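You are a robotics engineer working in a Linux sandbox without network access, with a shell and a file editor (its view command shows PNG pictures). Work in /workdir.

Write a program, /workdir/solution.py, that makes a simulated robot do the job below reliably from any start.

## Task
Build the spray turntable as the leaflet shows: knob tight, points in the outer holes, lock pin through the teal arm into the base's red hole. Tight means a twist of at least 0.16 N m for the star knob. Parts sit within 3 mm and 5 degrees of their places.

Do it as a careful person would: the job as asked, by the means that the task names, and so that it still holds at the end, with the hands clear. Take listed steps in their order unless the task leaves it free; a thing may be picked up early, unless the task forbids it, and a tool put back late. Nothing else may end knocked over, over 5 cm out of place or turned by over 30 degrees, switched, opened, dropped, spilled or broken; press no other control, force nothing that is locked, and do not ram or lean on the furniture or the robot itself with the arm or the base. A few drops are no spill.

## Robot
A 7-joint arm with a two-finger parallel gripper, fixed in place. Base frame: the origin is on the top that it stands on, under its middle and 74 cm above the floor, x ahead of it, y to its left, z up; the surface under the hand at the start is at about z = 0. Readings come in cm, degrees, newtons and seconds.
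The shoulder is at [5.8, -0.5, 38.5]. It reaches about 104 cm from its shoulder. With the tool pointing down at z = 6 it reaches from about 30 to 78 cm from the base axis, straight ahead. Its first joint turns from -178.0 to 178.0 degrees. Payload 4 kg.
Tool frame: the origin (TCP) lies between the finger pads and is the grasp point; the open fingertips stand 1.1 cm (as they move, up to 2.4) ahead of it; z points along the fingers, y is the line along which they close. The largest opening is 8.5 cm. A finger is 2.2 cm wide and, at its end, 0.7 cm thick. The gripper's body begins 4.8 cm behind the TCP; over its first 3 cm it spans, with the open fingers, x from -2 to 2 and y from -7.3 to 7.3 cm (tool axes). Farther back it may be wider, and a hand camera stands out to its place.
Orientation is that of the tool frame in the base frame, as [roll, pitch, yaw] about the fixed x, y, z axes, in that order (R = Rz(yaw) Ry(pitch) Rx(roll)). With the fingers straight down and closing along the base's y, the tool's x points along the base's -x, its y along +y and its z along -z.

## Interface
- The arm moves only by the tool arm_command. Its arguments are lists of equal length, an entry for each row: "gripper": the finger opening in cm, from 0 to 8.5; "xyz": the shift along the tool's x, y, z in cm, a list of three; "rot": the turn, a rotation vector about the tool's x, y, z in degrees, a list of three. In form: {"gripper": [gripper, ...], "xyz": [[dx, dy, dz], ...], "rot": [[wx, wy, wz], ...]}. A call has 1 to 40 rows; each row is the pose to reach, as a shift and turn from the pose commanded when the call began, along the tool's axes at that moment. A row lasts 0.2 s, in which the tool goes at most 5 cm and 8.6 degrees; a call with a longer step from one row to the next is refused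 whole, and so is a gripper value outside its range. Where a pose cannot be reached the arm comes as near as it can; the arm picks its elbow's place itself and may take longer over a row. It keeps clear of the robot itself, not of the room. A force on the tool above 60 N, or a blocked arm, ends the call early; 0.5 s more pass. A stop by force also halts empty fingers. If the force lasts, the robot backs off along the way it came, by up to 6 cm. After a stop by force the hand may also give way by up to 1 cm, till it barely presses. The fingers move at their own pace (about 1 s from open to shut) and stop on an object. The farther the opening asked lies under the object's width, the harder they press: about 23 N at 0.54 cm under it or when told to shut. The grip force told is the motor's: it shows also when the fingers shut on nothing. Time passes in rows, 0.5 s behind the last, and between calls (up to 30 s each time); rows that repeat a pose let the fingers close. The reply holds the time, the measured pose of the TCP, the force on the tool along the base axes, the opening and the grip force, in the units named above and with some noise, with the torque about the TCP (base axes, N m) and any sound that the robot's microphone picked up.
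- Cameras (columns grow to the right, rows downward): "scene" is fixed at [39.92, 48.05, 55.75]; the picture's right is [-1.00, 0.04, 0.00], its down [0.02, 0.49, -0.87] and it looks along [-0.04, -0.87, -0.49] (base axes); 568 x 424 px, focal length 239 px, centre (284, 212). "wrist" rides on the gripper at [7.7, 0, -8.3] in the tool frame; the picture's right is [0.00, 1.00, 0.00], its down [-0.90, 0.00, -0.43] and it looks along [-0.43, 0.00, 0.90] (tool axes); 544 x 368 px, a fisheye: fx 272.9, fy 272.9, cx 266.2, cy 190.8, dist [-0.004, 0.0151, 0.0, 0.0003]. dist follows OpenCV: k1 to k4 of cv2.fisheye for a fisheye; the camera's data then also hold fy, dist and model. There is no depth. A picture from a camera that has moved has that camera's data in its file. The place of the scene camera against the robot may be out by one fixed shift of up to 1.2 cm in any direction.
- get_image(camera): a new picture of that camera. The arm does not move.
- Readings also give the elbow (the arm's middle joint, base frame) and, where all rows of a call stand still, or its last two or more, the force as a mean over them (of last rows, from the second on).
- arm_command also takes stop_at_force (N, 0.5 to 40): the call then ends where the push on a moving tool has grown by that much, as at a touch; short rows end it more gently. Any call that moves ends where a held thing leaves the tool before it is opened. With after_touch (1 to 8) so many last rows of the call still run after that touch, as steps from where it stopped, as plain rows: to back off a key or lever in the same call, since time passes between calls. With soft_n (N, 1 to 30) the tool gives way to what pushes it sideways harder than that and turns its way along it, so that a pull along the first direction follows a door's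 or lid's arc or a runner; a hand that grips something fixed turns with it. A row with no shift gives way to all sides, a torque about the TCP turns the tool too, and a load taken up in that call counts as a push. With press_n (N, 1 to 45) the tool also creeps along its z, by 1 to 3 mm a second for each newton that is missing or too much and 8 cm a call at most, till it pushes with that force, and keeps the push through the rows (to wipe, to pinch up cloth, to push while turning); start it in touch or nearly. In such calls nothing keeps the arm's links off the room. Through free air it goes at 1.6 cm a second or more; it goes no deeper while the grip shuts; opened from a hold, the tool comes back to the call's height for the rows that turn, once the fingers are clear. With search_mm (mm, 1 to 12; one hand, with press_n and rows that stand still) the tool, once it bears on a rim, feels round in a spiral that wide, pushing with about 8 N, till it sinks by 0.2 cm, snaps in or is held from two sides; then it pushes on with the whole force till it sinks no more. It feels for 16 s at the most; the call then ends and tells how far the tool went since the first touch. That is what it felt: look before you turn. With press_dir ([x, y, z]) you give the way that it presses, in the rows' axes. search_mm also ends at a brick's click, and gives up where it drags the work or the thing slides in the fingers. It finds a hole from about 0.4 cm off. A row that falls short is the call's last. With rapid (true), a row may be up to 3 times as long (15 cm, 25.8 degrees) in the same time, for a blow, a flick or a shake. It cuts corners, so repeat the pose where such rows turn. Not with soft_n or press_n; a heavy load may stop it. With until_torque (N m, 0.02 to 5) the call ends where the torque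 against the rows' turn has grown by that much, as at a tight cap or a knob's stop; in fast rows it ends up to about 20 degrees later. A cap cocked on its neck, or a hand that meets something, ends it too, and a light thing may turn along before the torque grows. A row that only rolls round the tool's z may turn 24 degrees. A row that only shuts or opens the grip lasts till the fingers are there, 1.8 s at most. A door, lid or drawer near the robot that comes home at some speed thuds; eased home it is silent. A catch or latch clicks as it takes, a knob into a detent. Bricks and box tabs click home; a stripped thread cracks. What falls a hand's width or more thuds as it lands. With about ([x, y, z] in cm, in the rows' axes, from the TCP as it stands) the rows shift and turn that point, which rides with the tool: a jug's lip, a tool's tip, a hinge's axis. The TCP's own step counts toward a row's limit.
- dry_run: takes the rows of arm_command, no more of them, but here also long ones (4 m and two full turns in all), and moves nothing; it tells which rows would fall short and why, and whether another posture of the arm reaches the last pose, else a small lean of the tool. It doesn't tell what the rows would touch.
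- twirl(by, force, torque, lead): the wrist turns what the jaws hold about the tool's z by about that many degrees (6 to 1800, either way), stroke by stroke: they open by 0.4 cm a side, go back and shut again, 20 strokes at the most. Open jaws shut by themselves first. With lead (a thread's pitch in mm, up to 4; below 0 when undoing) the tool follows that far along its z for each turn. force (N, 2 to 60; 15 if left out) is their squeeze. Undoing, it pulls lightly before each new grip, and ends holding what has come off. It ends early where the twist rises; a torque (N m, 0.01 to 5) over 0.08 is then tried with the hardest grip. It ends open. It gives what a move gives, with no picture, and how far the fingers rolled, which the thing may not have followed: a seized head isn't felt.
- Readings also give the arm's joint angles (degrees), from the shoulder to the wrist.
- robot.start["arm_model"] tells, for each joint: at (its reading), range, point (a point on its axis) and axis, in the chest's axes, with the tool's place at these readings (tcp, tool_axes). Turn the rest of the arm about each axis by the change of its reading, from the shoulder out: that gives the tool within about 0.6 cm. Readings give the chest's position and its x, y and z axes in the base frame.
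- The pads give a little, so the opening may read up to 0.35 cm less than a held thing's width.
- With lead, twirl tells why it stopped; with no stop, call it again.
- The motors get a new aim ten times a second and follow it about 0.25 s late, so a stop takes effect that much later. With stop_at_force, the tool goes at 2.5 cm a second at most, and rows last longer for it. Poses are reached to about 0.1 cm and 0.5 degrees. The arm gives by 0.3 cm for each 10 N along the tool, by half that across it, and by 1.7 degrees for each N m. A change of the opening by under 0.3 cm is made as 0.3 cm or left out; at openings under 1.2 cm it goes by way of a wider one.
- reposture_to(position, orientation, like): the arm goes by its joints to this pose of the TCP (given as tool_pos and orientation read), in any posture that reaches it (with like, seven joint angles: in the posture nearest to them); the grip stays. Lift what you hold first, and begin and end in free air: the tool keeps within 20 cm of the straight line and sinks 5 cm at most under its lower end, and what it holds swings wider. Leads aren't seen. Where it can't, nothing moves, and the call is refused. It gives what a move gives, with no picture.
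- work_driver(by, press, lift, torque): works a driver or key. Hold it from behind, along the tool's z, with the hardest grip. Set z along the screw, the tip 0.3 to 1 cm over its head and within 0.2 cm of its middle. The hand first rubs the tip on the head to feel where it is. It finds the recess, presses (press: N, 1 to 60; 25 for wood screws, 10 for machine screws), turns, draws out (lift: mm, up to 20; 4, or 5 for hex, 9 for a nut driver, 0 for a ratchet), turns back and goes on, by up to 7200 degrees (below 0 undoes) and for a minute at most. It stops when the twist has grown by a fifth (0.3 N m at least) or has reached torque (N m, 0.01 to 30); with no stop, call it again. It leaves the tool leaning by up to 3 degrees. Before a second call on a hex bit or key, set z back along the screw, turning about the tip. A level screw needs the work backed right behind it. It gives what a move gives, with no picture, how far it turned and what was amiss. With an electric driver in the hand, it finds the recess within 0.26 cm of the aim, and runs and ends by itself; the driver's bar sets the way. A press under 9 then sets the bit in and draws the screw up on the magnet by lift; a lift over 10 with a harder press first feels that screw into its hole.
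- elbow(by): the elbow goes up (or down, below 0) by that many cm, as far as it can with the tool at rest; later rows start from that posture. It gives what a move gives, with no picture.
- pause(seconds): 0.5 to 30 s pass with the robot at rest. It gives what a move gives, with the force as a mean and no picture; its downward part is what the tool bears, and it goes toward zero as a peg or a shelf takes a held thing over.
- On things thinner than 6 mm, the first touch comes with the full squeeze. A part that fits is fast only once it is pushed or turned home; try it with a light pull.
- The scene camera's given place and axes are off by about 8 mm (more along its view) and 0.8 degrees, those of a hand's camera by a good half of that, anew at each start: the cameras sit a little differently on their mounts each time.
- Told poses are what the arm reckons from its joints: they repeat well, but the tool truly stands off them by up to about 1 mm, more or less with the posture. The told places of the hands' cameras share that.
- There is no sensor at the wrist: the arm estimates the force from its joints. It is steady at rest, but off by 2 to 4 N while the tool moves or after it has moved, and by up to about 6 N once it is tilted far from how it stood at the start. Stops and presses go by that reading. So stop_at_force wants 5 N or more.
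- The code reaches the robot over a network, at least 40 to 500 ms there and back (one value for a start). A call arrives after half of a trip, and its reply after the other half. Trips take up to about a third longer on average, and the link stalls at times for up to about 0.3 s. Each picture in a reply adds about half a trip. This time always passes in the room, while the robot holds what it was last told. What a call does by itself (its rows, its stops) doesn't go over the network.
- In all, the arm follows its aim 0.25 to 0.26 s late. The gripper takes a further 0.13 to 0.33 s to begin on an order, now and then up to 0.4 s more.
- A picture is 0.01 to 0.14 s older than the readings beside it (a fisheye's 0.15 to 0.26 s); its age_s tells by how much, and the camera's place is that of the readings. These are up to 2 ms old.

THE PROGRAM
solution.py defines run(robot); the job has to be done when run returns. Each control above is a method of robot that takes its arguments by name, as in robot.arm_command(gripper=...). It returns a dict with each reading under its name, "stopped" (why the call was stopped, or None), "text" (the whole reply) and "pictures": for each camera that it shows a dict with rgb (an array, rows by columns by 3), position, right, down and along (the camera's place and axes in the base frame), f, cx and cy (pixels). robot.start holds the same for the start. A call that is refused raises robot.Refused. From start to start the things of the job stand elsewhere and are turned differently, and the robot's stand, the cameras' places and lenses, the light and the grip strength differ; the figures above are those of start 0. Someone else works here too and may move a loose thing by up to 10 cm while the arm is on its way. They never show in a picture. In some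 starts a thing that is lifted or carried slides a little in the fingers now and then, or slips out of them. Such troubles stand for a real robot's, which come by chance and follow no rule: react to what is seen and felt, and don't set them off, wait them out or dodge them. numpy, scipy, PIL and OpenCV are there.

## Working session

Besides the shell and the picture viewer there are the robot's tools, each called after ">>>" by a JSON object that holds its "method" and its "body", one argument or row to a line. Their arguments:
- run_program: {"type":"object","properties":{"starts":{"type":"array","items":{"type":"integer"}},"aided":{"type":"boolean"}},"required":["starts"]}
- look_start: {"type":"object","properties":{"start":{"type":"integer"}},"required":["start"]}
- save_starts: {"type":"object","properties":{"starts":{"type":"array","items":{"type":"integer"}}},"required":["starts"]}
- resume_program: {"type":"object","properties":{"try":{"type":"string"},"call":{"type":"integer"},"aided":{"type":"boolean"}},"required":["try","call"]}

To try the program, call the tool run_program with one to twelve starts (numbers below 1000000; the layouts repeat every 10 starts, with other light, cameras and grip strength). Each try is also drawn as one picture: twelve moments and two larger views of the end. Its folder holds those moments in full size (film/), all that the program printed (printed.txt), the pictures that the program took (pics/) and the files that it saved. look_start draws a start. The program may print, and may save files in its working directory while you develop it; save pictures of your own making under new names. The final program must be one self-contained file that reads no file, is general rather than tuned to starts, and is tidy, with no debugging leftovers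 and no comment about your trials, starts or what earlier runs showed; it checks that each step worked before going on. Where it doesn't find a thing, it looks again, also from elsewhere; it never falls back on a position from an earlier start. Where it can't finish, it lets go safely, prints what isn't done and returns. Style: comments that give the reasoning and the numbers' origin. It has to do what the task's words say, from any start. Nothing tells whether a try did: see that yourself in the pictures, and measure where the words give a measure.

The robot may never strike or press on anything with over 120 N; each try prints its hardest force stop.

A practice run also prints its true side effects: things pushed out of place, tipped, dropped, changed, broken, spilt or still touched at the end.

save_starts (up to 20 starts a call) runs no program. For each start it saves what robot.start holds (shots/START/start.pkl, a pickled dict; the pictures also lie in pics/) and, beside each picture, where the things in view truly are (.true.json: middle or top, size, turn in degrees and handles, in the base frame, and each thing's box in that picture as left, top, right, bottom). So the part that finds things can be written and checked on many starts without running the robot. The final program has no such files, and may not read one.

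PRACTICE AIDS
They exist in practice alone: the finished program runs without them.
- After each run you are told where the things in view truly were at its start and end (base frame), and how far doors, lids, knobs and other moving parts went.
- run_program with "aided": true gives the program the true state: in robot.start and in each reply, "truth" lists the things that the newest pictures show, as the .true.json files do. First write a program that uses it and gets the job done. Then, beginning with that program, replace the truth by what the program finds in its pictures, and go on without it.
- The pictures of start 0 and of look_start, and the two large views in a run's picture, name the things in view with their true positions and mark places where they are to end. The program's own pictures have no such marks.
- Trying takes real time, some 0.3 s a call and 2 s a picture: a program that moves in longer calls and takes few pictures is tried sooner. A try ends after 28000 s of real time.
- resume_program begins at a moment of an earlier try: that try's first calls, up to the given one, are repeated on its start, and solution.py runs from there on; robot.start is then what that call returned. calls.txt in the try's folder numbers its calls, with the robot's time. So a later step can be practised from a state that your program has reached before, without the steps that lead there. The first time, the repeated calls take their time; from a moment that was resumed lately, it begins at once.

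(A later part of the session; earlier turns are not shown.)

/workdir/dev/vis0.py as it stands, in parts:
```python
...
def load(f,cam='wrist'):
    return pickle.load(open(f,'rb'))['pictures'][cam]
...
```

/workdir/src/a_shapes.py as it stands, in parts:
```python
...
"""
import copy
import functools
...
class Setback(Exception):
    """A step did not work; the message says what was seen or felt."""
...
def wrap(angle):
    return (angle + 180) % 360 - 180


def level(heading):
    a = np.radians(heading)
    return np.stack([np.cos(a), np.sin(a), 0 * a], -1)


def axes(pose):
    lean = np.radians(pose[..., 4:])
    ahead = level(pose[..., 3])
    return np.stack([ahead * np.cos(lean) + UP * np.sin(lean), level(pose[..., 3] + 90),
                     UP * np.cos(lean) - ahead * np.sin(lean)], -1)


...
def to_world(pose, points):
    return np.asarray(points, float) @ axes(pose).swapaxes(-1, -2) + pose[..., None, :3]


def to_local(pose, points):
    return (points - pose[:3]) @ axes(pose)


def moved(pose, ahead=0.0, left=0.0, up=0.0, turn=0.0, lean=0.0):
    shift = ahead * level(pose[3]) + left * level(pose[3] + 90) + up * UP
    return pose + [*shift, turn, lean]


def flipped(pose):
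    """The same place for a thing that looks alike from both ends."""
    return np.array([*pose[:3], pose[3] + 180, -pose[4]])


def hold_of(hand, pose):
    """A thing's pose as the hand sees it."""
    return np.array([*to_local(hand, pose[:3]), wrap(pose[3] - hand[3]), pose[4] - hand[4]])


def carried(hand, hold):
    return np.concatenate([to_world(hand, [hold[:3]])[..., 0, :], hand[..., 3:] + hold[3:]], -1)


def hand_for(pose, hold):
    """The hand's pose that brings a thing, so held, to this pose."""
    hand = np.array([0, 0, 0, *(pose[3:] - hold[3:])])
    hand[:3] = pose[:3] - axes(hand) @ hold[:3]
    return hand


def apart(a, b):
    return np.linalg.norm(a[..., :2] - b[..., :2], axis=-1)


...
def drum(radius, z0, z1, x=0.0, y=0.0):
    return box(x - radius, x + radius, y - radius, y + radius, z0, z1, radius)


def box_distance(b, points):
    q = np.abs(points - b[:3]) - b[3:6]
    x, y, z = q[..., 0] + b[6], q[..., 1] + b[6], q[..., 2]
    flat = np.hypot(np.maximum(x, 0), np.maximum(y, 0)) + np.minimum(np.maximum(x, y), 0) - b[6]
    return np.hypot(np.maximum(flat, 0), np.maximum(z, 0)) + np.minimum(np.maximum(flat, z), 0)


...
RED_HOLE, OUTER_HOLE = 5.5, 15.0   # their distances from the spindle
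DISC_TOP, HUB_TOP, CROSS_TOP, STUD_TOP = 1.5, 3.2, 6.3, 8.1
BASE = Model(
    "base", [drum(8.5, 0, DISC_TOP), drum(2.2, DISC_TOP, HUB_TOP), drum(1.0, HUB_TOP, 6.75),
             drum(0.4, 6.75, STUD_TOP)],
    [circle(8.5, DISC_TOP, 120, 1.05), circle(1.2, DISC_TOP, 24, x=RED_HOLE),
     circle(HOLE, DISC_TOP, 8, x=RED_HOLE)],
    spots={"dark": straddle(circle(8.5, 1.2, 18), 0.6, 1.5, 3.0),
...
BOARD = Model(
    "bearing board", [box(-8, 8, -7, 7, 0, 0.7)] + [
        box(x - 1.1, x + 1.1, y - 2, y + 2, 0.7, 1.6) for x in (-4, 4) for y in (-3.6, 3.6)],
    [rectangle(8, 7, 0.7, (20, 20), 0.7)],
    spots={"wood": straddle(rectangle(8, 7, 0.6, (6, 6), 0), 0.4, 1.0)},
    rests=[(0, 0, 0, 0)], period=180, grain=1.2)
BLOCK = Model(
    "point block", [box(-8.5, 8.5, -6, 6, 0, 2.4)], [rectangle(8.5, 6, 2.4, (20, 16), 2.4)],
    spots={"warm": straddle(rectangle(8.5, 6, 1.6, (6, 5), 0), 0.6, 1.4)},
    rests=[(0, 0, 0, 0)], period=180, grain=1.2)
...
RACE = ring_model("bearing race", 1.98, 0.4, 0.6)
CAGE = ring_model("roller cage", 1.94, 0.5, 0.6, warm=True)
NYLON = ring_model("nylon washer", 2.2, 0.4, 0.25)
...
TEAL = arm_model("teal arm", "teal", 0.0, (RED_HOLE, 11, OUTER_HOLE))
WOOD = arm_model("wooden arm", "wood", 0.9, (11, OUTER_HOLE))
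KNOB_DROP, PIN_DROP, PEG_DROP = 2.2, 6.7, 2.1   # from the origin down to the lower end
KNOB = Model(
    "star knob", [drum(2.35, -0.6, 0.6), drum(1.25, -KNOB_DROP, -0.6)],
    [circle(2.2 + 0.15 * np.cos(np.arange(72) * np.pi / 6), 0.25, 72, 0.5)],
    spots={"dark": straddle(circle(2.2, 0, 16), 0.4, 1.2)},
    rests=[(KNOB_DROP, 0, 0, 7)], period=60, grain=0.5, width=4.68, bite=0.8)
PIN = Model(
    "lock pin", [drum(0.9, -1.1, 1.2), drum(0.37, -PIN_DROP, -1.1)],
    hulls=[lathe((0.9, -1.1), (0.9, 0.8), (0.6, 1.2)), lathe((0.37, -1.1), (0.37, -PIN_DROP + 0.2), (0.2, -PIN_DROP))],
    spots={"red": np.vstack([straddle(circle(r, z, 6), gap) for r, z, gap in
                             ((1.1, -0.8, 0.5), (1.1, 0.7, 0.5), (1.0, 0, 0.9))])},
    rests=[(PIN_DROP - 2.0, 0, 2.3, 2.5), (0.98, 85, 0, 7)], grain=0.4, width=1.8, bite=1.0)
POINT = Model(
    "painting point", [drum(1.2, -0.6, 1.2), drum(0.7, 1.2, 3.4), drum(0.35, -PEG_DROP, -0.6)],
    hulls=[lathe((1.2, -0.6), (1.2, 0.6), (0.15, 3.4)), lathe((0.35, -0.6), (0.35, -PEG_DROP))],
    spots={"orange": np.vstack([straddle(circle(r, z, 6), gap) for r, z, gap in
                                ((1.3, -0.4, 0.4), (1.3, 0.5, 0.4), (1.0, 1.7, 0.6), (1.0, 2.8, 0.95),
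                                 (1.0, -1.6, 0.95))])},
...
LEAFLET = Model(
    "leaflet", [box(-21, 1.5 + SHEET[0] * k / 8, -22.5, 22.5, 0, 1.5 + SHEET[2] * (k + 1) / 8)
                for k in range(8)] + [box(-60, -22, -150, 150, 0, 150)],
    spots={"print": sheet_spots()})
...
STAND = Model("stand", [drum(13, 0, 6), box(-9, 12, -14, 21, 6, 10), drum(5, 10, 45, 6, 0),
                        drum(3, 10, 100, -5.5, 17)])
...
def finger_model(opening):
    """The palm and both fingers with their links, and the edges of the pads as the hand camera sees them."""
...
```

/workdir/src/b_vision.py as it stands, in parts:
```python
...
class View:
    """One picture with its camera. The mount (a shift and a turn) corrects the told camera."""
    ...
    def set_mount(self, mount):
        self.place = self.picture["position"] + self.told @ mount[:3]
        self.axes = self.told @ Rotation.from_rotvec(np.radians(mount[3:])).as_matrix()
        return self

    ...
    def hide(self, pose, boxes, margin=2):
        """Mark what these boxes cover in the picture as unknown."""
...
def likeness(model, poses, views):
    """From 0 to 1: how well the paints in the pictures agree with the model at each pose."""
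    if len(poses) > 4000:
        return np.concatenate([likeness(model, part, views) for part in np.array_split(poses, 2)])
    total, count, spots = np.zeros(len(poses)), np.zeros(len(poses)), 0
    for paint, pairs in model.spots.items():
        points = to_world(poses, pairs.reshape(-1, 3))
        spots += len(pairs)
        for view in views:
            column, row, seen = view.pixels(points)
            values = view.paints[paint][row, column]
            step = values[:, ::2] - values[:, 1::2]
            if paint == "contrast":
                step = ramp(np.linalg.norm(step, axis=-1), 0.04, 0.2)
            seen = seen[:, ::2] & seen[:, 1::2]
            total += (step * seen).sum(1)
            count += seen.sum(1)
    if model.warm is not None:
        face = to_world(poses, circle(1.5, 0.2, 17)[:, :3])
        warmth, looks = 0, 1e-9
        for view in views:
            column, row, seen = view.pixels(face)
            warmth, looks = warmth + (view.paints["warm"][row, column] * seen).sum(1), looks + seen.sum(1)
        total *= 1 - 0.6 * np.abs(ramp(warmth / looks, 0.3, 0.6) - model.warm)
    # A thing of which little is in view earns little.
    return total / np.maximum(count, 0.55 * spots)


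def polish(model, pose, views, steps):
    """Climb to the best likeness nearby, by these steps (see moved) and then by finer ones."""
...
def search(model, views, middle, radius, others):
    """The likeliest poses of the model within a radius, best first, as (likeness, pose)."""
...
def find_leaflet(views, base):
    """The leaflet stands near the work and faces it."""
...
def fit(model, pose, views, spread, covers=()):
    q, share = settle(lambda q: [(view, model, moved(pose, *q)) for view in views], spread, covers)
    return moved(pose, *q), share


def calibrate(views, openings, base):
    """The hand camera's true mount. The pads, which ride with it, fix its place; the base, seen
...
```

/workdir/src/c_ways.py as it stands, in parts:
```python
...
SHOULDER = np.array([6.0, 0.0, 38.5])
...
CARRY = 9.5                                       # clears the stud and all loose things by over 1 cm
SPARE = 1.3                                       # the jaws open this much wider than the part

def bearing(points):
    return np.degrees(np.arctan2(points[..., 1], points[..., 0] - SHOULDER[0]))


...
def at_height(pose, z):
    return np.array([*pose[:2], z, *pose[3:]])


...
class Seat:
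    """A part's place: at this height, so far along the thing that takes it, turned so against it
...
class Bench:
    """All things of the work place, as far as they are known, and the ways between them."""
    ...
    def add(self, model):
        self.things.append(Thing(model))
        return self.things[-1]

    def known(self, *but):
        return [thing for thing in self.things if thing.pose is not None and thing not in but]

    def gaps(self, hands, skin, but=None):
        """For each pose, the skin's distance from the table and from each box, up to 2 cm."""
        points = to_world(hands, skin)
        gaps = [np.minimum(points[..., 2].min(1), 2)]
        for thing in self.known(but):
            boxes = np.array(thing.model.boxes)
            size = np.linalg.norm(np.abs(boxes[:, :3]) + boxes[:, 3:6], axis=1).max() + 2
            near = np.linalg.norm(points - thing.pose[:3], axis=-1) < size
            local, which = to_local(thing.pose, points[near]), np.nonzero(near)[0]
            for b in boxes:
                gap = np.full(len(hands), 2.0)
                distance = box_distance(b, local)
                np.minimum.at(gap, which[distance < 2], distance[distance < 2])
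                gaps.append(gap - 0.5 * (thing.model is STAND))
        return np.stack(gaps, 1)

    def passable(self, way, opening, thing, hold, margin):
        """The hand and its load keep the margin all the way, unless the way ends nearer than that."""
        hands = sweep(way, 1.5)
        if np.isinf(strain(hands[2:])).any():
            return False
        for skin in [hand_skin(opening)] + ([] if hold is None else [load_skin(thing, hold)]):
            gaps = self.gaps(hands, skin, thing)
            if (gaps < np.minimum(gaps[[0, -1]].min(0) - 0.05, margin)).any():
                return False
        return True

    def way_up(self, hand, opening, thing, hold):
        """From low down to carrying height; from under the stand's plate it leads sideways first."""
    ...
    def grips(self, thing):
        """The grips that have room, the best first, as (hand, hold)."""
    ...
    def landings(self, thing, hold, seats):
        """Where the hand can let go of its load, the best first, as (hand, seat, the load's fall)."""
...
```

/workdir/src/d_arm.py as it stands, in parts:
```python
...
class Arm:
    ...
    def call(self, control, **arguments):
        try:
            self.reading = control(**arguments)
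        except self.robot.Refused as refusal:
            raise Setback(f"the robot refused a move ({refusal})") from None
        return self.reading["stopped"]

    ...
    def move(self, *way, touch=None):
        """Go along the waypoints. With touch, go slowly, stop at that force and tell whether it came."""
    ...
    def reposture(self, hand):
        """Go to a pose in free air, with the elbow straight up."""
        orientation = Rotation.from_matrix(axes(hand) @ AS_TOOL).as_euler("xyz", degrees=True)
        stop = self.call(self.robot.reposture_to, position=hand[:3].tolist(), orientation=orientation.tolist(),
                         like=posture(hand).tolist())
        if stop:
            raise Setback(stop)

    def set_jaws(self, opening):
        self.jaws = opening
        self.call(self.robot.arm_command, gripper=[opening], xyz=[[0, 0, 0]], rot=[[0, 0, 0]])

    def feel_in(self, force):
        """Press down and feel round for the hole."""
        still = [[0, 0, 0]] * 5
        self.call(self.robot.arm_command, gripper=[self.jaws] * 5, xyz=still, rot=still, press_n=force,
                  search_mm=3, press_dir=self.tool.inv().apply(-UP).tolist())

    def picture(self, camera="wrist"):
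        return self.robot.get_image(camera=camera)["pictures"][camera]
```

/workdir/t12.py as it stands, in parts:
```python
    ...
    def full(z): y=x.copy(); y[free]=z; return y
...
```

```bash
cd /workdir && sed -i 's/ramp(warmth \/ looks, 0.3, 0.6)/ramp(warmth \/ looks, 0.25, 0.55)/' src/b_vision.py && cat > src/e_job.py <<'E'
# ---------------------------------------------------------------------------------------------
# The job.

RINGS = (NYLON, RACE, CAGE)
ATTEMPTS = 6
SURE = 0.5        # true things reach a likeness of 0.75 and more when they are in plain view
TOUCH = 7         # N; the force reading is off by up to 4 N while the arm moves
TWIST = 0.3       # N m; well over the 0.16 asked, as the wrist only estimates it
PITCH = 1.25      # mm, of the M8 stud
KNOB_TRAVEL = 0.9


class Job:
    def __init__(self, robot):
        self.arm, self.bench = Arm(robot), Bench()
        self.base = self.bench.add(BASE)
        # Large and plain things come first: they carry the small ones, and can't be taken for them.
        for model in (BOARD, BLOCK, TEAL, WOOD, KNOB, PIN, POINT, POINT, POINT, POINT, NYLON, RACE, RACE, CAGE):
            self.bench.add(model)
        self.leaflet = self.bench.add(LEAFLET)
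        self.teal, self.wood = self.all(TEAL)[0], self.all(WOOD)[0]
        self.mount = np.zeros(6)
        self.load = self.hold = None   # the thing in the hand, and its pose there
        self.mistakes = []             # (model, pose) that a close look has proved wrong

        # Seat heights follow from the hub's and the parts' thicknesses. A ring falls the last
        # bit, since the fingertips reach below it.
        self.holes = [Seat(arm, CROSS_TOP + 0.6, CROSS_TOP, 0.8, side * OUTER_HOLE)
                      for arm in (self.teal, self.wood) for side in (1, -1)]
        self.steps = [
            ("lower bearing race", RACE, [Seat(self.base, HUB_TOP + 0.2, STUD_TOP, 1.2)]),
            ("roller cage", CAGE, [Seat(self.base, HUB_TOP + 0.65, STUD_TOP, 1.2)]),
            ("upper bearing race", RACE, [Seat(self.base, HUB_TOP + 1.1, STUD_TOP, 1.2)]),
            ("teal arm", TEAL, [Seat(self.base, CROSS_TOP - 0.9, STUD_TOP, turn=0)]),
            ("wooden arm", WOOD, [Seat(self.teal, CROSS_TOP - 0.9, STUD_TOP, turn=90)]),
            ("nylon washer", NYLON, [Seat(self.base, CROSS_TOP + 0.2, STUD_TOP, 0.45)]),
            ("star knob", KNOB, [Seat(self.base, CROSS_TOP + 0.4 + KNOB_DROP + KNOB_TRAVEL, STUD_TOP)]),
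            ("lock pin", PIN, [Seat(self.teal, CROSS_TOP + 1.1, CROSS_TOP, 0.6, RED_HOLE)]),
        ] + [(f"painting point {k}", POINT, self.holes) for k in (1, 2, 3, 4)]
        self.done = {}

    def all(self, model):
        return [thing for thing in self.bench.things if thing.model is model]

    def fitted(self):
        return [thing for thing in self.bench.things if thing.seat]

    def home(self, turn=0.0):
        """From here the hand camera sees the whole work place, and the hand clears the leaflet."""
        return np.array([*self.base.pose[:2], 35, bearing(self.base.pose) + turn, 10])

    # Looking ---------------------------------------------------------------------------------

    def view(self, picture):
        view = View(picture, self.mount)
        view.hide(view.hand, finger_model(self.arm.opening).boxes)
        view.hide(np.zeros(5), STAND.boxes[1:])
        return view

    def look(self):
        """A picture of the hand camera. The load is measured in it, then blanked out."""
        view = self.view(self.arm.picture())
        if self.load:
            self.check_grip()
            self.measure_hold(view)
            view.hide(self.load.pose, self.load.model.boxes)
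        return view

    def begin(self):
        """Find the base with the scene camera, calibrate the hand camera on it and find the rest."""
        self.arm.move(at_height(self.arm.pose, max(self.arm.pose[2], 36)))
        pictures = [self.arm.robot.start["pictures"]["scene"]]
        for side in (0, 60, -60, None):
            found = sorted((pair for picture in pictures for pair in search(
                BASE, [View(picture)], (30, 0), 70, self.bench.known())), key=lambda pair: -pair[0])
            if found and found[0][0] > 0.62:
                break
            if side is None:
                raise Setback("the turntable's base is nowhere to be seen")
            self.arm.reposture(np.array([*(SHOULDER + 38 * level(side))[:2], 40, side, 10]))
            pictures = [self.arm.picture("scene"), self.arm.picture()]
        self.base.pose = found[0][1]
        self.arm.reposture(self.home())
        for _ in range(3):
            pictures, openings, views = [], [], []
            for turn, opening in ((0, 8.5), (60, 5.5), (-60, 2.4)):
                self.arm.move(self.home(turn))
                self.arm.set_jaws(opening)
                self.arm.move(self.home(turn))
                pictures.append(self.arm.picture())
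                openings.append(self.arm.opening)
            views = [View(picture) for picture in pictures]
            found = search(BASE, views, self.base.pose, 14, [])
            self.base.pose = found[0][1] if found else self.base.pose
            self.mount, share = calibrate(views, openings, self.base.pose)
            if share > 0.75:
                break
        else:
            raise Setback("the hand camera doesn't show the fingertips clearly")
        for view, opening in zip(views, openings):
            view.set_mount(self.mount).hide(view.hand, finger_model(opening).boxes)
            view.hide(np.zeros(5), STAND.boxes[1:])
        self.leaflet.pose = find_leaflet(views, self.base.pose)[1]
        self.take_stock(views)

    def survey(self, attempt=0):
        """Look all round from above; later attempts look from other places."""
        views = []
        for turn in (0, 60, -60):
            spot = self.home(turn + (0, 25, -25)[attempt % 3])
            further = moved(spot, 12 * (attempt > 1), up=-8 * (attempt > 1))
            for hand in (further, spot):
                way = next(self.routes(self.arm.pose, hand), None)
                if way and self.arm.reaches(way):
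                    self.arm.move(*way)
                    break
            views.append(self.look())
        self.take_stock(views)

    def take_stock(self, views):
        for view in views:
            view.hide(self.leaflet.pose, LEAFLET.boxes[:-1], 0)
        self.track_turntable(views, 14)
        loose = [thing for thing in self.bench.things[2:-1] if not thing.seat and thing is not self.load]
        last = {thing: thing.pose for thing in loose}
        for thing in loose:
            thing.pose = None
        board = self.all(BOARD)[0]
        for thing in loose:
            areas = [(self.base.pose, 70)]
            if thing.model in RINGS and board.pose is not None:
                areas.insert(0, (board.pose, 8))
            for middle, radius in areas:
                merit, likely, pose = self.locate(thing, views, middle, radius, last[thing])
                if likely > (0.68 if thing.model in RINGS else SURE):
                    thing.pose = pose
                    break
            if thing.pose is None and not thing.model.width:
                thing.pose = last[thing]

    def locate(self, thing, views, middle, radius, last=None, model=None):
        """The best pose for a loose thing in this area, as (merit, likeness, pose)."""
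        model, others = model or thing.model, self.bench.known(thing)
        found = search(model, views, middle, radius, others)[:4]
        if last is not None and all(apart(other.pose, last) > 1.8 for other in others if other.model is model):
            found.append(polish(model, last, views, (0.3, 0.3, 0, 0, 0)))
        best = (0, 0, None)
        for likely, pose in found:
            lying = abs(pose[4]) > 45
            if likely > 0.3 and not any(m is model and apart(p, pose) < 1 for m, p in self.mistakes):
                pose, share = fit(model, pose, views, (0.5, 0.5, 0, 6 * bool(model.period or lying), 0),
                                  [other for other in others if other.model in (BLOCK, BASE)])
                # From afar an upright point can pass for one that lies, so that needs more proof.
                merit = likely + 0.5 * share - 0.15 * (lying and pose[2] > 2)
                best = max(best, (merit, likely, pose), key=lambda option: option[0])
        return best

    def track_turntable(self, views, radius=0):
        """Update the base, the cross, which turns freely, and all that is built in."""
        base, before = self.base, self.base.pose
        if radius:
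            found = search(BASE, views, base.pose, radius, [])
            if not found or found[0][0] < 0.3:
                raise Setback("the base is not where it was")
            # The teal arm hides the red hole; then the base's heading is known from before.
            if not self.teal.seat or apart(found[0][1], base.pose) > 1.5:
                base.pose = found[0][1]
        base.pose, share = fit(BASE, base.pose, views, (0.4, 0.4, 0, 0 if self.teal.seat else 5, 0),
                               [thing for thing in self.fitted() if thing is not self.load])
        if share < 0.45:
            base.pose = before
            raise Setback("the base is not where it was")
        if self.teal.seat:
            poses = np.array([moved(at_height(base.pose, self.teal.pose[2]), turn=a) for a in range(-90, 90, 2)])
            best = poses[likeness(TEAL, poses, views).argmax()]
            self.teal.pose = fit(TEAL, best, views, (0.1, 0.1, 0, 3, 0), self.covers(self.teal))[0]
        for model in (RACE, CAGE, WOOD, NYLON, KNOB, PIN, POINT):
            for thing in self.all(model):
                if thing.seat:
                    thing.pose = thing.seat.pose(thing.pose[3])

    def covers(self, thing):
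        return [other for other in self.fitted() + [self.base] if other is not thing]

    def spot(self, thing):
        """Measure a loose thing from close by; tell how far it lies from where it was thought."""
        view, before = self.look(), thing.pose
        merit, likely, pose = self.locate(thing, [view], before, 12 if thing.model.grain > 1 else 3, before)
        rivals = [self.locate(thing, [view], pose, 0.5, pose, model)[0] for model in RINGS
                  if likely and thing.model in RINGS and model is not thing.model]
        if likely < SURE or max(rivals, default=0) > merit + 0.05:
            self.mistakes.append((thing.model, before))
            thing.pose = None
            raise Setback(f"a close look shows no {thing.model.name} where it was")
        if not thing.model.period and abs(pose[4]) < 45 or thing.model is KNOB:
            pose[3] = before[3]
        thing.pose = pose if abs(wrap(pose[3] - before[3])) <= 90 else flipped(pose)
        change = np.abs(wrap(thing.pose - before))
        if apart(pose, before) > 2:
            raise Setback(f"the {thing.model.name} lies {apart(pose, before):.0f} cm from where it was")
        return max(apart(pose, before), change[2], change[3:].max() / 8)

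    def measure_hold(self, view):
        """The pads fix the load sideways, but it can slide and pivot between them."""
        model, pose = self.load.model, carried(view.hand, self.hold)
        bar = model in (TEAL, WOOD)
        near, share = fit(model, pose, [view], (0.15, 0.1, 0.08, 1 * bar, 1.5))
        likely, slid = polish(model, pose, [view], (0.3, 0, 0.3, 0, 5))
        slid, slid_share = fit(model, slid, [view], (0.4, 0.1, 0.4, 1 * bar, 8))
        if slid_share > share + 0.12:
            near, share = slid, slid_share
        if share < 0.25:
            raise Setback(f"the {model.name} doesn't sit in the fingers as it did")
        self.load.pose, self.hold = near, hold_of(view.hand, near)

    # Handling --------------------------------------------------------------------------------

    def routes(self, start, goal, thing=None):
        if self.load:
            return self.bench.routes(start, goal, self.load.model.width, self.load, self.hold, self.home())
        opening = thing.model.width + SPARE if thing else self.arm.jaws
        return self.bench.routes(start, goal, opening, thing, None, self.home())

    def deliveries(self, thing, hand, hold, seats):
        """Ways on which a thing, so held, gets to one of the seats, as (way, seat, fall)."""
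        for landing, seat, fall in self.bench.landings(thing, hold, seats)[:10]:
            for way in itertools.islice(self.bench.routes(hand, landing, thing.model.width, thing, hold, self.home()), 3):
                yield way, seat, fall

    def plan(self, thing, seats):
        """A way to a grip from which the thing can be taken to one of the seats, and its hold."""
        tried = collections.Counter()
        for hand, hold in self.bench.grips(thing):
            # Grips that hold the thing alike land alike: a few of each kind are enough.
            kind = tuple(hold.round(1))
            tried[kind] += 1
            if tried[kind] > 3 or not self.bench.landings(thing, hold, seats):
                tried[kind] += 3
                continue
            way = next((way for way in itertools.islice(self.routes(self.arm.pose, hand, thing), 3)
                        if self.arm.reaches(way)), None)
            if way and any(self.arm.reaches(way + onward) for onward, _, _ in self.deliveries(thing, hand, hold, seats)):
                return way, hold
            if len(tried) > 200:
                break
        return None, None

    def pick(self, thing, seats):
        for _ in range(3):
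            way, hold = self.plan(thing, seats)
            if way is None:
                raise Setback(f"there is no way to take the {thing.model.name} to its place")
            thing.pose = carried(way[-1], hold)
            self.arm.jaws = thing.model.width + SPARE
            self.arm.move(*way[:-1])
            if self.spot(thing) < 0.6:
                # The second look comes when the fingertips are just above the thing.
                rise = to_world(thing.pose, thing.model.skin)[:, 2].max() - thing.pose[2] + thing.model.bite + 0.8
                self.arm.move(moved(hand_for(thing.pose, hold), up=rise))
                if self.spot(thing) < 0.4:
                    break
        else:
            raise Setback(f"the {thing.model.name} is not found twice in the same place")
        grip = hand_for(thing.pose, hold)
        self.arm.move(moved(grip, up=rise))
        if self.lower(grip, 10) > 0.25:
            raise Setback(f"the fingers met something beside the {thing.model.name}")
        self.arm.set_jaws(0)
        if abs(self.arm.opening - thing.model.width) > (0.2 if thing.model in RINGS else 0.5):
            width = self.arm.opening
            self.arm.set_jaws(max(thing.model.width, width) + SPARE)
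            raise Setback(f"the jaws shut to {width:.1f} cm, which is not the {thing.model.name}'s width")
        self.load, self.hold = thing, hold_of(self.arm.pose, thing.pose) * [1, 0, 1, 0, 1]

    def check_grip(self):
        if self.arm.opening < self.load.model.width - 0.9:
            name, self.load.pose, self.load = self.load.model.name, None, None
            raise Setback(f"the {name} has left the fingers")

    def lower(self, hand, force=TOUCH):
        """Go down gently; tell how far above the pose a touch ended that."""
        self.arm.move(hand, touch=force)
        return self.arm.pose[2] - hand[2]

    def rise(self):
        opening = self.load.model.width if self.load else self.arm.jaws
        way = self.bench.way_up(self.arm.pose, opening, self.load, self.hold if self.load else None)
        self.arm.move(*(way or [moved(self.arm.pose, up=8)]))

    def deliver(self, seats):
        """Carry the load over one of the seats and put it in. It is still held then."""
        thing = self.load
        way, seat, fall = next((option for option in self.deliveries(thing, self.arm.pose, self.hold, seats)
                                if self.arm.reaches(option[0])), (None, None, None))
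        if way is None:
            raise Setback(f"there is no way to the {thing.model.name}'s place with this grip")
        self.arm.move(*way[:-1])
        self.check_grip()
        heading = carried(way[-1], self.hold)[3]

        def hand_at(height):
            return hand_for(at_height(seat.pose(heading), height), self.hold)

        hover = seat.mouth + 0.7 - thing.model.skin[:, 2].min()
        self.aim(seat)
        for _ in range(3):
            for _ in range(3):
                self.arm.move(hand_at(hover))
                self.aim(seat)
                if np.abs((hand_at(hover) - self.arm.pose) / [1, 1, 3, 10, 10]).max() < 0.3:
                    break
            self.arm.move(hand_at(hover))
            if self.insert(seat, hand_at(seat.height + fall)):
                return seat
            self.arm.move(at_height(self.arm.pose, hand_at(hover)[2]))
        raise Setback(f"the {thing.model.name} doesn't go in")

    def aim(self, seat):
        """Measure the load and what takes it in one picture, so that the arm's own errors cancel."""
        view, anchor = self.look(), seat.anchor
        if anchor is self.base or anchor is self.teal and not seat.along:
            self.track_turntable([view])
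        elif anchor.model:
            pose = polish(anchor.model, anchor.pose, [view], (0, 0, 0, 2, 0))[1]
            pose, share = fit(anchor.model, pose, [view], (0.2, 0.2, 0, 2, 0), self.covers(anchor))
            if share < 0.4:
                raise Setback("the cross is not where it was")
            anchor.pose = pose

    def insert(self, seat, hand):
        """Lower the load into its seat; tell whether it went all the way."""
        if self.load.model is PIN:
            return self.lock(hand)
        for again in (False, True):
            if self.lower(at_height(self.arm.pose, hand[2])) < 0.25:
                return True
            if not again:
                self.arm.feel_in(8)
        return False

    def lock(self, hand):
        """Put the pin through the teal arm, swing the cross with it and feel for the red hole."""
        through = hand[2] + DISC_TOP + 0.5 - (self.steps[7][2][0].height - PIN_DROP)
        if self.lower(at_height(self.arm.pose, through)) > 0.4:
            self.arm.feel_in(6)
            if self.lower(at_height(self.arm.pose, through)) > 0.4:
                return False
        start, axis = at_height(self.arm.pose, through), self.base.pose
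        pin, swung = carried(start, self.hold)[:3] - axis[:3], 0
        off = wrap(axis[3] - self.teal.pose[3])

        def swing(angle):
            return start + [*(Rotation.from_euler("z", angle, degrees=True).apply(pin) - pin), 0, 0]

        # The pin's tip finds the hole from 0.15 cm off, which is 1.6 degrees of the cross.
        for angle in off + 2.5 * np.array([0, 1, -1, 2, -2, 3, -3, 4, -4, 5, -5]):
            self.arm.move(*map(swing, np.linspace(swung, angle, int(abs(angle - swung) / 8) + 2)), touch=12)
            swung = angle
            self.teal.pose = at_height(moved(axis, turn=angle - off), self.teal.pose[2])
            if self.lower(at_height(self.arm.pose, hand[2])) < 0.4:
                return True
            self.arm.move(at_height(self.arm.pose, through))
        return False

    def let_go(self):
        thing, self.load = self.load, None
        thing.pose = carried(self.arm.pose, self.hold)
        self.arm.set_jaws(thing.model.width + SPARE - 0.3)

    def screw_down(self, knob):
        """Turn the knob until the twist rises."""
        turned = 0
        for _ in range(5):
            self.arm.call(self.arm.robot.twirl, by=1800, force=15, torque=TWIST, lead=PITCH)
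            self.arm.jaws = self.arm.opening
            if "twist" in (self.arm.reading["stopped"] or ""):
                return
        raise Setback("the knob turns without getting tight")

    def confirm(self, thing, seat):
        """See from above that the part sits in its place."""
        view = self.look()
        if not seat.along:
            self.track_turntable([view])
        model, place = thing.model, seat.pose(thing.pose[3])
        heights = np.array([moved(place, up=up) for up in np.arange(0, seat.mouth + 2.5 - seat.height, 0.2)] or [place])
        likely, pose = polish(model, heights[likeness(model, heights, [view]).argmax()], [view],
                              (0.2, 0.2, 0, 3 * bool(model.period), 0))
        return likely, pose, place

    def install(self, model, seats):
        seats = [seat for seat in seats if all(thing.seat is not seat for thing in self.fitted())]
        if not self.load:
            loose = [thing for thing in self.all(model) if not thing.seat and thing.pose is not None]
            if not loose:
                raise Setback(f"no loose {model.name} is to be seen")
            self.pick(min(loose, key=lambda thing: apart(thing.pose, self.base.pose)), seats)
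        thing = self.load
        seat = self.deliver(seats)
        if model is KNOB:
            self.load = None
            self.screw_down(thing)
            seat = Seat(self.base, seat.height - KNOB_TRAVEL, seat.mouth)
            thing.pose = seat.pose(0)
        else:
            self.let_go()
        self.arm.move(moved(self.arm.pose, up=max(4, CARRY + 2.5 - self.arm.pose[2])))
        self.confirm(thing, seat)
        thing.seat, thing.pose = seat, seat.pose(thing.pose[3])
        return thing

    def recover(self, attempt):
        if self.load:
            try:
                self.check_grip()
            except Setback as trouble:
                print(f"  {trouble}")
        self.rise()
        self.survey(attempt)

    def build(self):
        self.begin()
        for name, model, seats in self.steps:
            for attempt in range(ATTEMPTS):
                try:
                    if attempt:
                        self.recover(attempt - 1)
                    self.done[name] = self.install(model, seats)
                    break
                except Setback as trouble:
                    print(f"{name}: {trouble}")
            else:
                raise Setback(f"the {name} could not be fitted")
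        self.rise()
        self.survey()


def run(robot):
    job = Job(robot)
    try:
        job.build()
    except Setback as trouble:
        print(f"Stopped: {trouble}.")
    left = [name for name, _, _ in job.steps if name not in job.done]
    print("Not done: " + ", ".join(left) + "." if left else "The turntable is built.")
E
sed -i 's/^import copy$/import collections\nimport copy/' src/a_shapes.py
cat > dev/hook.py <<'E'


# ---- development hook (not part of the final program) ----
import pickle, time, traceback
np.set_printoptions(precision=2, suppress=True, linewidth=200)
_NAMES={'turntable base':(BASE,-4.1),'lower cross arm':(TEAL,0),'upper cross arm':(WOOD,0),'bearing race':(RACE,0),'roller cage':(CAGE,0),'nylon washer':(NYLON,0),'star knob':(KNOB,.8),'lock pin':(PIN,2.7),'painting point':(POINT,-.7),'point block':(BLOCK,-1.2),'bearing board':(BOARD,-.8)}
class _D: truth=[]; n=0; calls=0; job=None; t0=time.time(); f=None; t=0
def _log(*a):
    if _D.f is None: _D.f=open('log.txt','w',buffering=1)
    print('%4.0f c%d'%(_D.t,_D.calls),*a,file=_D.f)
def _err(model,pose):
    if pose is None: return 'none'
    c=[t for t in _D.truth if _NAMES.get(t['name'],[0])[0] is model]
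    if not c: return str(pose)
    t=min(c,key=lambda t:np.linalg.norm(np.array(t['centre'])-pose[:3]))
    e=pose[:3]-_NAMES[t['name']][1]*axes(pose)[:,2]-t['centre']
    return f"{pose} err{e}"+(f" a{(pose[3]-t['yaw']+model.period/2)%model.period-model.period/2:.1f}" if model.period>60 else '')+f" tilt{t.get('tilt')}"
class _Robot:
    def __init__(s,r): s.r=r; s.start=r.start; s.Refused=r.Refused
    def __getattr__(s,name):
        def f(**kw):
            _D.calls+=1
            try: r=getattr(s.r,name)(**kw)
            except s.r.Refused as e: _log('REFUSED',name,e); raise
            _D.t=r.get('time_s',_D.t)
            if name=='get_image':
                _D.n+=1; _D.truth=r.get('truth',[]); j=_D.job
                r['dev']=dict(mount=j.mount,opening=j.arm.opening,load=j.load and j.load.model.name,hold=j.hold,things=[(t.model.name,t.pose,bool(t.seat)) for t in j.bench.things])
                pickle.dump(r,open('%03d.pkl'%_D.n,'wb')); _log('  pic',_D.n)
            elif name=='dry_run':
                if 'short' in r['text']: _log('  dry',r['text'][:150])
            else:
                extra=[l for l in r['text'].split('\n') if not l.startswith(('time_s','tool_pos','orient','contact_f','moment','opening','finger_f','joint','elbow','chest','mean force'))]
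                if extra or name!='arm_command' or 'stop_at_force' in kw or 'press_n' in kw:
                    _log('  ',name[:5],{k:v for k,v in kw.items() if k in('stop_at_force','press_n','by')},r['tool_pos'],'F',r['contact_force'],'o',r['opening'],np.round(r['joint angles']).astype(int),extra or '')
            return r
        return f
def _wrap(cls,name,after):
    old=getattr(cls,name)
    def f(self,*a,**k):
        t=time.process_time()
        try: r=old(self,*a,**k)
        except Setback as e: _log('SETBACK in',name,e); raise
        _log(name,after(self,r,*a),'(%.0fs)'%(time.process_time()-t) if time.process_time()-t>2 else ''); return r
    setattr(cls,name,f)
_wrap(Job,'take_stock',lambda s,r,*a:'mount %s\n'%s.mount+'\n'.join('        %s %s'%(t.model.name,_err(t.model,t.pose)) for t in s.bench.things[1:] if not t.seat))
_wrap(Job,'spot',lambda s,r,t:f'{t.model.name} {r:.2f} '+_err(t.model,t.pose))
_wrap(Job,'measure_hold',lambda s,r,v:f'{s.hold} '+_err(s.load.model,s.load.pose))
_wrap(Job,'aim',lambda s,r,seat:_err(seat.anchor.model,seat.anchor.pose))
_wrap(Job,'plan',lambda s,r,t,*a:f'{t.model.name} hand {r[0] and r[0][-1]} hold {r[1]} n{r[0] and len(r[0])}')
_wrap(Job,'pick',lambda s,r,*a:f'{s.hold} o{s.arm.opening}')
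_wrap(Job,'insert',lambda s,r,seat,hand:f'{r} {s.arm.pose-hand} hand {hand}')
_wrap(Job,'confirm',lambda s,r,t,seat:f'{t.model.name} {r} '+_err(t.model,t.pose))
_wrap(Job,'install',lambda s,r,*a:'=================== '+r.model.name)
_init=Job.__init__
def _init2(s,robot): _init(s,robot); _D.job=s
Job.__init__=_init2
_run=run
def run(robot):
    _run(_Robot(robot)); print('real %.0f'%(time.time()-_D.t0))
E
cat > mk.sh <<'E'
#!/bin/bash
cd /workdir
{ cat src/a_shapes.py; echo; echo; cat src/b_vision.py; echo; echo; cat src/c_ways.py src/d_arm.py src/e_job.py; } | cat -s | python -c "
import sys,re
s=sys.stdin.read()
s=re.sub(r'\n\n(?=(def |class |@functools|# -{20}))', '\n\n\n', s)
s=re.sub(r'(# [^\n]*)\n\n\n(def |class )', r'\1\n\n\2', s)
sys.stdout.write(s)" > /dev/null
{ cat src/a_shapes.py; echo; echo; cat src/b_vision.py; echo; echo; cat src/c_ways.py src/d_arm.py src/e_job.py; } > clean.py
if [ "$1" = final ]; then cp clean.py solution.py; else cat clean.py dev/hook.py > solution.py; fi
python -c "import ast;ast.parse(open('solution.py').read())" && wc -l solution.py
E
chmod +x mk.sh; ./mk.sh
cat > t19.py <<'E'
# offline planner test on true layouts
import pickle,time,sys
exec(open('clean.py').read())
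np.set_printoptions(precision=1,suppress=True,linewidth=170)
LY=pickle.load(open('v/layouts.pkl','rb'))
class R:
    start={}
    Refused=KeyError
class FA:
    jaws=5.
    def reaches(s,w): return True
for s in map(int,sys.argv[1:]):
    j=Job(R()); j.arm=FA()
    for n,p in LY[s][:]:
        if n!='stand':
            t=next(t for t in j.bench.things if t.model.name==n and t.pose is None); t.pose=p.copy()
    j.arm.pose=j.home(); print('layout',s)
    for name,model,seats in j.steps:
        t0=time.time(); seats=[x for x in seats if all(t.seat is not x for t in j.fitted())]
        t=min([t for t in j.all(model) if not t.seat],key=lambda t:apart(t.pose,j.base.pose))
        way,hold=j.plan(t,seats)
        if way is None: print('   FAIL',name,t.pose); t.seat=seats[0]; t.pose=t.seat.pose(0); continue
        w2,seat,fall=next(j.deliveries(t,way[-1],hold,seats))
        print('  %-18s'%name,'pick',way[-1],'hold',hold[[0,2,4]],'n',len(way),len(w2),'zmax %.0f'%max(w[2] for w in w2),'place',w2[-1],'fall %.2f'%fall,'%.1fs'%(time.time()-t0))
        t.seat=seat; t.pose=seat.pose(carried(w2[-1],hold)[3]); j.arm.pose=moved(w2[-1],up=6)
        if model is TEAL: t.pose[3]=j.base.pose[3]
E
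python t19.py 0 1 7
```

```text
1419 solution.py
Still running in the background as job /tmp/bash_jobs.1000/50f12840971e (pid 2736).
```

```bash
cd /workdir && kill -- -$(cat /tmp/bash_jobs.1000/50f12840971e/pid); cat /tmp/bash_jobs.1000/50f12840971e/stdout; timeout 100 python -u -X faulthandler -c "
import faulthandler,sys; faulthandler.dump_traceback_later(60,exit=True); sys.argv=['',0]; exec(open('t19.py').read())"
```

```text
1419 solution.py
layout 0Timeout (0:01:00)!
Thread 0x00007f2304ecf780 (most recent call first):
  File "<string>", line 741 in gaps
  File "<string>", line 755 in passable
  File "<string>", line 769 in <genexpr>
  File "<string>", line 769 in way_up
  File "<string>", line 774 in routes
  File "<string>", line 1141 in deliveries
  File "<string>", line 1156 in <genexpr>
  File "<string>", line 1156 in plan
  File "<string>", line 21 in <module>
  File "<string>", line 2 in <module>
```

```bash
cd /workdir && python - <<'E'
p='/workdir/src/a_shapes.py'; s=open(p).read()
s=s.replace('''drum(2.2, DISC_TOP, HUB_TOP), drum(1.0, HUB_TOP, 6.75),
             drum(0.4, 6.75, STUD_TOP)],''','''drum(2.2, DISC_TOP, HUB_TOP), drum(1.0, HUB_TOP, STUD_TOP)],''')
open(p,'w').write(s)
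p='/workdir/src/c_ways.py'; s=open(p).read()
a=s.index("        points = to_world(hands, skin)\n"); b=s.index("    def passable")
s=s[:a]+'''        points = to_world(hands, skin)
        gaps = [np.minimum(points[..., 2].min(1), 2)]
        for thing in self.known(but):
            for b in thing.model.boxes:
                corners = to_world(thing.pose, b[:3] + b[3:6] * CORNERS)
                low, high = corners.min(0) - 2, corners.max(0) + 2
                which, k = np.nonzero((points[..., 2] < high[2]) & (points[..., 0] > low[0]) & (points[..., 0] < high[0])
                                      & (points[..., 1] > low[1]) & (points[..., 1] < high[1]))
                gap = np.full(len(hands), 2.0)
                np.minimum.at(gap, which, box_distance(b, to_local(thing.pose, points[which, k])))
                gaps.append(gap - 0.5 * (thing.model is STAND))
        return np.stack(gaps, 1)

'''+s[b:]
s=s.replace('''            if (gaps < np.minimum(gaps[[0, -1]].min(0) - 0.05, margin)).any():
''','''            ends = gaps[[0, -1]].min(0)
            # The boxes have no holes, so a peg that ends in one passes deeper on its way.
            if (gaps < np.minimum(ends - 0.05 - (ends < -0.05), margin)).any():
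''')
s=s.replace("SPARE = 1.3 ","CORNERS = np.array(list(itertools.product((-1, 1), repeat=3)))\nSPARE = 1.3 ")
open(p,'w').write(s)
E
./mk.sh; timeout 200 python -u -X faulthandler -c "
import faulthandler,sys; faulthandler.dump_traceback_later(150,exit=True); sys.argv=['',0,1,7]; exec(open('t19.py').read())"
```

```text
1420 solution.py
layout 0
  lower bearing race pick [ 72.3 -17.1   3.3 300.   15. ] hold [ -0.3  -1.5 -15. ] n 6 6 zmax 12 place [ 51.8 -11.7   5.8 345.   15. ] fall 0.90 4.1s
  roller cage        pick [ 78.7 -25.7   3.9  15.   15. ] hold [ -0.3  -2.  -15. ] n 6 6 zmax 12 place [ 51.7 -11.7   6.  345.   15. ] fall 0.15 0.6s
  upper bearing race pick [ 80.1 -18.5   4.  330.   10. ] hold [ -0.2  -2.2 -10. ] n 6 6 zmax 12 place [ 51.8 -11.7   6.5 345.   10. ] fall 0.00 0.6s
  teal arm           pick [ 61.2 -42.    2.5 311.    0. ] hold [ 4.  -1.6 -0. ] n 6 6 zmax 12 place [ 49.1  -8.8   7.  -46.    0. ] fall 0.00 0.2s
  wooden arm         pick [ 25.4  -2.2   2.7 312.  -15. ] hold [-3.5 -2.8 15. ] n 6 8 zmax 12 place [ 54.9  -8.8   7.2  44.  -15. ] fall 0.00 0.3s
  nylon washer       pick [ 71.  -24.2   3.5 285.    0. ] hold [ 0.  -1.7  0. ] n 6 6 zmax 12 place [ 51.9 -11.7   8.7 345.    0. ] fall 0.45 0.4s
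  star knob          pick [38.2 13.1  5.9 15.   0. ] hold [ 0.  -1.3  0. ] n 6 6 zmax 13 place [ 51.9 -11.7  11.1 345.    0. ] fall 0.00 0.3s
  lock pin           pick [35.2  8.   8.5 15.   0. ] hold [ 0.  -1.4  0. ] n 6 6 zmax 21 place [ 55.7 -15.7   8.8 345.    0. ] fall 0.00 0.5s
  painting point 1   pick [44.8  2.4  5.  30.   0. ] hold [ 0. -2.  0.] n 6 6 zmax 14 place [62.7 -1.3  8.8  0.   0. ] fall 0.00 1.4s
  painting point 2   pick [47.8  7.6  5.  15.   0. ] hold [ 0. -2.  0.] n 6 6 zmax 14 place [41.5 -0.9  8.8  0.   0. ] fall 0.00 1.0s
  painting point 3   pick [40.   5.2  5.  60.   0. ] hold [ 0. -2.  0.] n 6 6 zmax 17 place [ 41.1 -22.1   8.8 330.    0. ] fall 0.00 0.9s
  painting point 4   pick [43.  10.4  5.  15.   0. ] hold [ 0. -2.  0.] n 6 6 zmax 14 place [ 62.3 -22.5   8.8 345.    0. ] fall 0.00 0.4s
layout 1
  lower bearing race pick [58.4 46.2  3.3 90.  10. ] hold [ -0.2  -1.5 -10. ] n 6 6 zmax 12 place [35.  30.   5.8 45.  10. ] fall 0.90 1.4s
  roller cage        pick [67.6 40.6  3.3 90.  10. ] hold [ -0.2  -1.4 -10. ] n 6 6 zmax 12 place [35. 30.  6. 45. 10.] fall 0.75 0.4s
  upper bearing race pick [66.2 47.6  3.3 75.  15. ] hold [ -0.3  -1.5 -15. ] n 6 6 zmax 12 place [35.  30.   5.8 45.  15. ] fall 0.00 0.5s
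  teal arm           pick [ 63.6  27.7   2.5 351.    0. ] hold [ 4.  -1.6 -0. ] n 6 6 zmax 12 place [ 31.6  32.2   7.  327.    0. ] fall 0.00 0.2s
  wooden arm         pick [  15.5   26.5    2.5 -180.     0. ] hold [10.5 -1.6  0. ] n 6 6 zmax 15 place [ 29.3  21.2   7.  417.    0. ] fall 0.00 0.3s
  nylon washer       pick [59.7 39.1  3.5 90.   0. ] hold [ 0.  -1.7  0. ] n 6 6 zmax 12 place [35.  30.   8.7 45.   0. ] fall 0.45 0.3s
  star knob          pick [ -1.1  40.8   5.9 120.    0. ] hold [ 0.  -1.3  0. ] n 6 6 zmax 13 place [35.  30.  11.1 45.   0. ] fall 0.00 0.3s
  lock pin           pick [ -1.8  34.8   8.5 105.    0. ] hold [ 0.  -1.4  0. ] n 6 6 zmax 18 place [30.4 33.   8.8  0.   0. ] fall 0.00 0.4s
  painting point 1   pick [ 17.6  42.9   4.  105.    0. ] hold [ 0. -2.  0.] n 6 6 zmax 17 place [47.6 21.8  8.8 30.   0. ] fall 0.00 0.9s
  painting point 2   pick [  9.2  33.6   5.  120.    0. ] hold [ 0. -2.  0.] n 6 6 zmax 14 place [43.2 42.6  8.8 45.   0. ] fall 0.00 0.7s
  painting point 3   pick [ 3.7 34.2  5.  90.   0. ] hold [ 0. -2.  0.] n 6 6 zmax 14 place [22.4 38.2  8.8 60.   0. ] fall 0.00 0.5s
  painting point 4   pick [ 4.4 40.1  5.  90.   0. ] hold [ 0. -2.  0.] n 6 6 zmax 14 place [26.8 17.4  8.8 75.   0. ] fall 0.00 0.4s
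layout 7
  lower bearing race pick [71.8 -7.9  3.3 75.   0. ] hold [ 0.  -1.5  0. ] n 6 6 zmax 12 place [46.9 -2.6  5.6  0.   0. ] fall 0.75 0.6s
  roller cage        pick [ 78.7 -16.1   3.4 285.   15. ] hold [ -0.3  -1.4 -15. ] n 6 6 zmax 12 place [46.9 -2.6  6.2  0.  15. ] fall 0.90 0.6s
  upper bearing race pick [79.7 -9.   3.3 45.  15. ] hold [ -0.3  -1.5 -15. ] n 6 6 zmax 12 place [46.8 -2.6  5.8  0.  15. ] fall 0.00 0.7s
  teal arm           pick [ 62.7 -24.7   2.5 302.    0. ] hold [ 4.  -1.6 -0. ] n 6 6 zmax 12 place [46.5 -6.6  7.  84.   0. ] fall 0.00 0.3s
  wooden arm         pick [ 10.4  27.7   2.5 132.   -5. ] hold [-12.8  -2.7   5. ] n 6 6 zmax 15 place [ 59.9  -4.    7.  354.   -5. ] fall 0.00 0.4s
  nylon washer       pick [ 70.8 -15.    3.5 270.    0. ] hold [ 0.  -1.7  0. ] n 6 6 zmax 12 place [46.9 -2.6  8.7  0.   0. ] fall 0.45 0.4s
  star knob          pick [33.2 26.6  5.9 30.   0. ] hold [ 0.  -1.3  0. ] n 6 6 zmax 13 place [46.9 -2.6 11.1  0.   0. ] fall 0.00 0.3s
  lock pin           pick [30.6 21.3  8.5 45.   0. ] hold [ 0.  -1.4  0. ] n 6 6 zmax 18 place [47.5  2.9  8.8 45.   0. ] fall 0.00 0.5s
  painting point 1   pick [40.4 16.4  5.  30.   0. ] hold [ 0. -2.  0.] n 6 6 zmax 14 place [48.5 12.3  8.8 15.   0. ] fall 0.00 1.5s
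  painting point 2   pick [35.5 18.8  5.  30.   0. ] hold [ 0. -2.  0.] n 6 6 zmax 17 place [61.8 -4.2  8.8  0.   0. ] fall 0.00 1.2s
  painting point 3   pick [38.1 24.2  5.  30.   0. ] hold [ 0. -2.  0.] n 6 6 zmax 17 place [ 45.3 -17.5   8.8 330.    0. ] fall 0.00 0.9s
  painting point 4   pick [ 46.7  32.4   2.7  94.  -35. ] hold [ -0.   -1.9 -76. ] n 6 7 zmax 13 place [ 31.    0.6   8.1 300.   76. ] fall 0.75 0.4s
```

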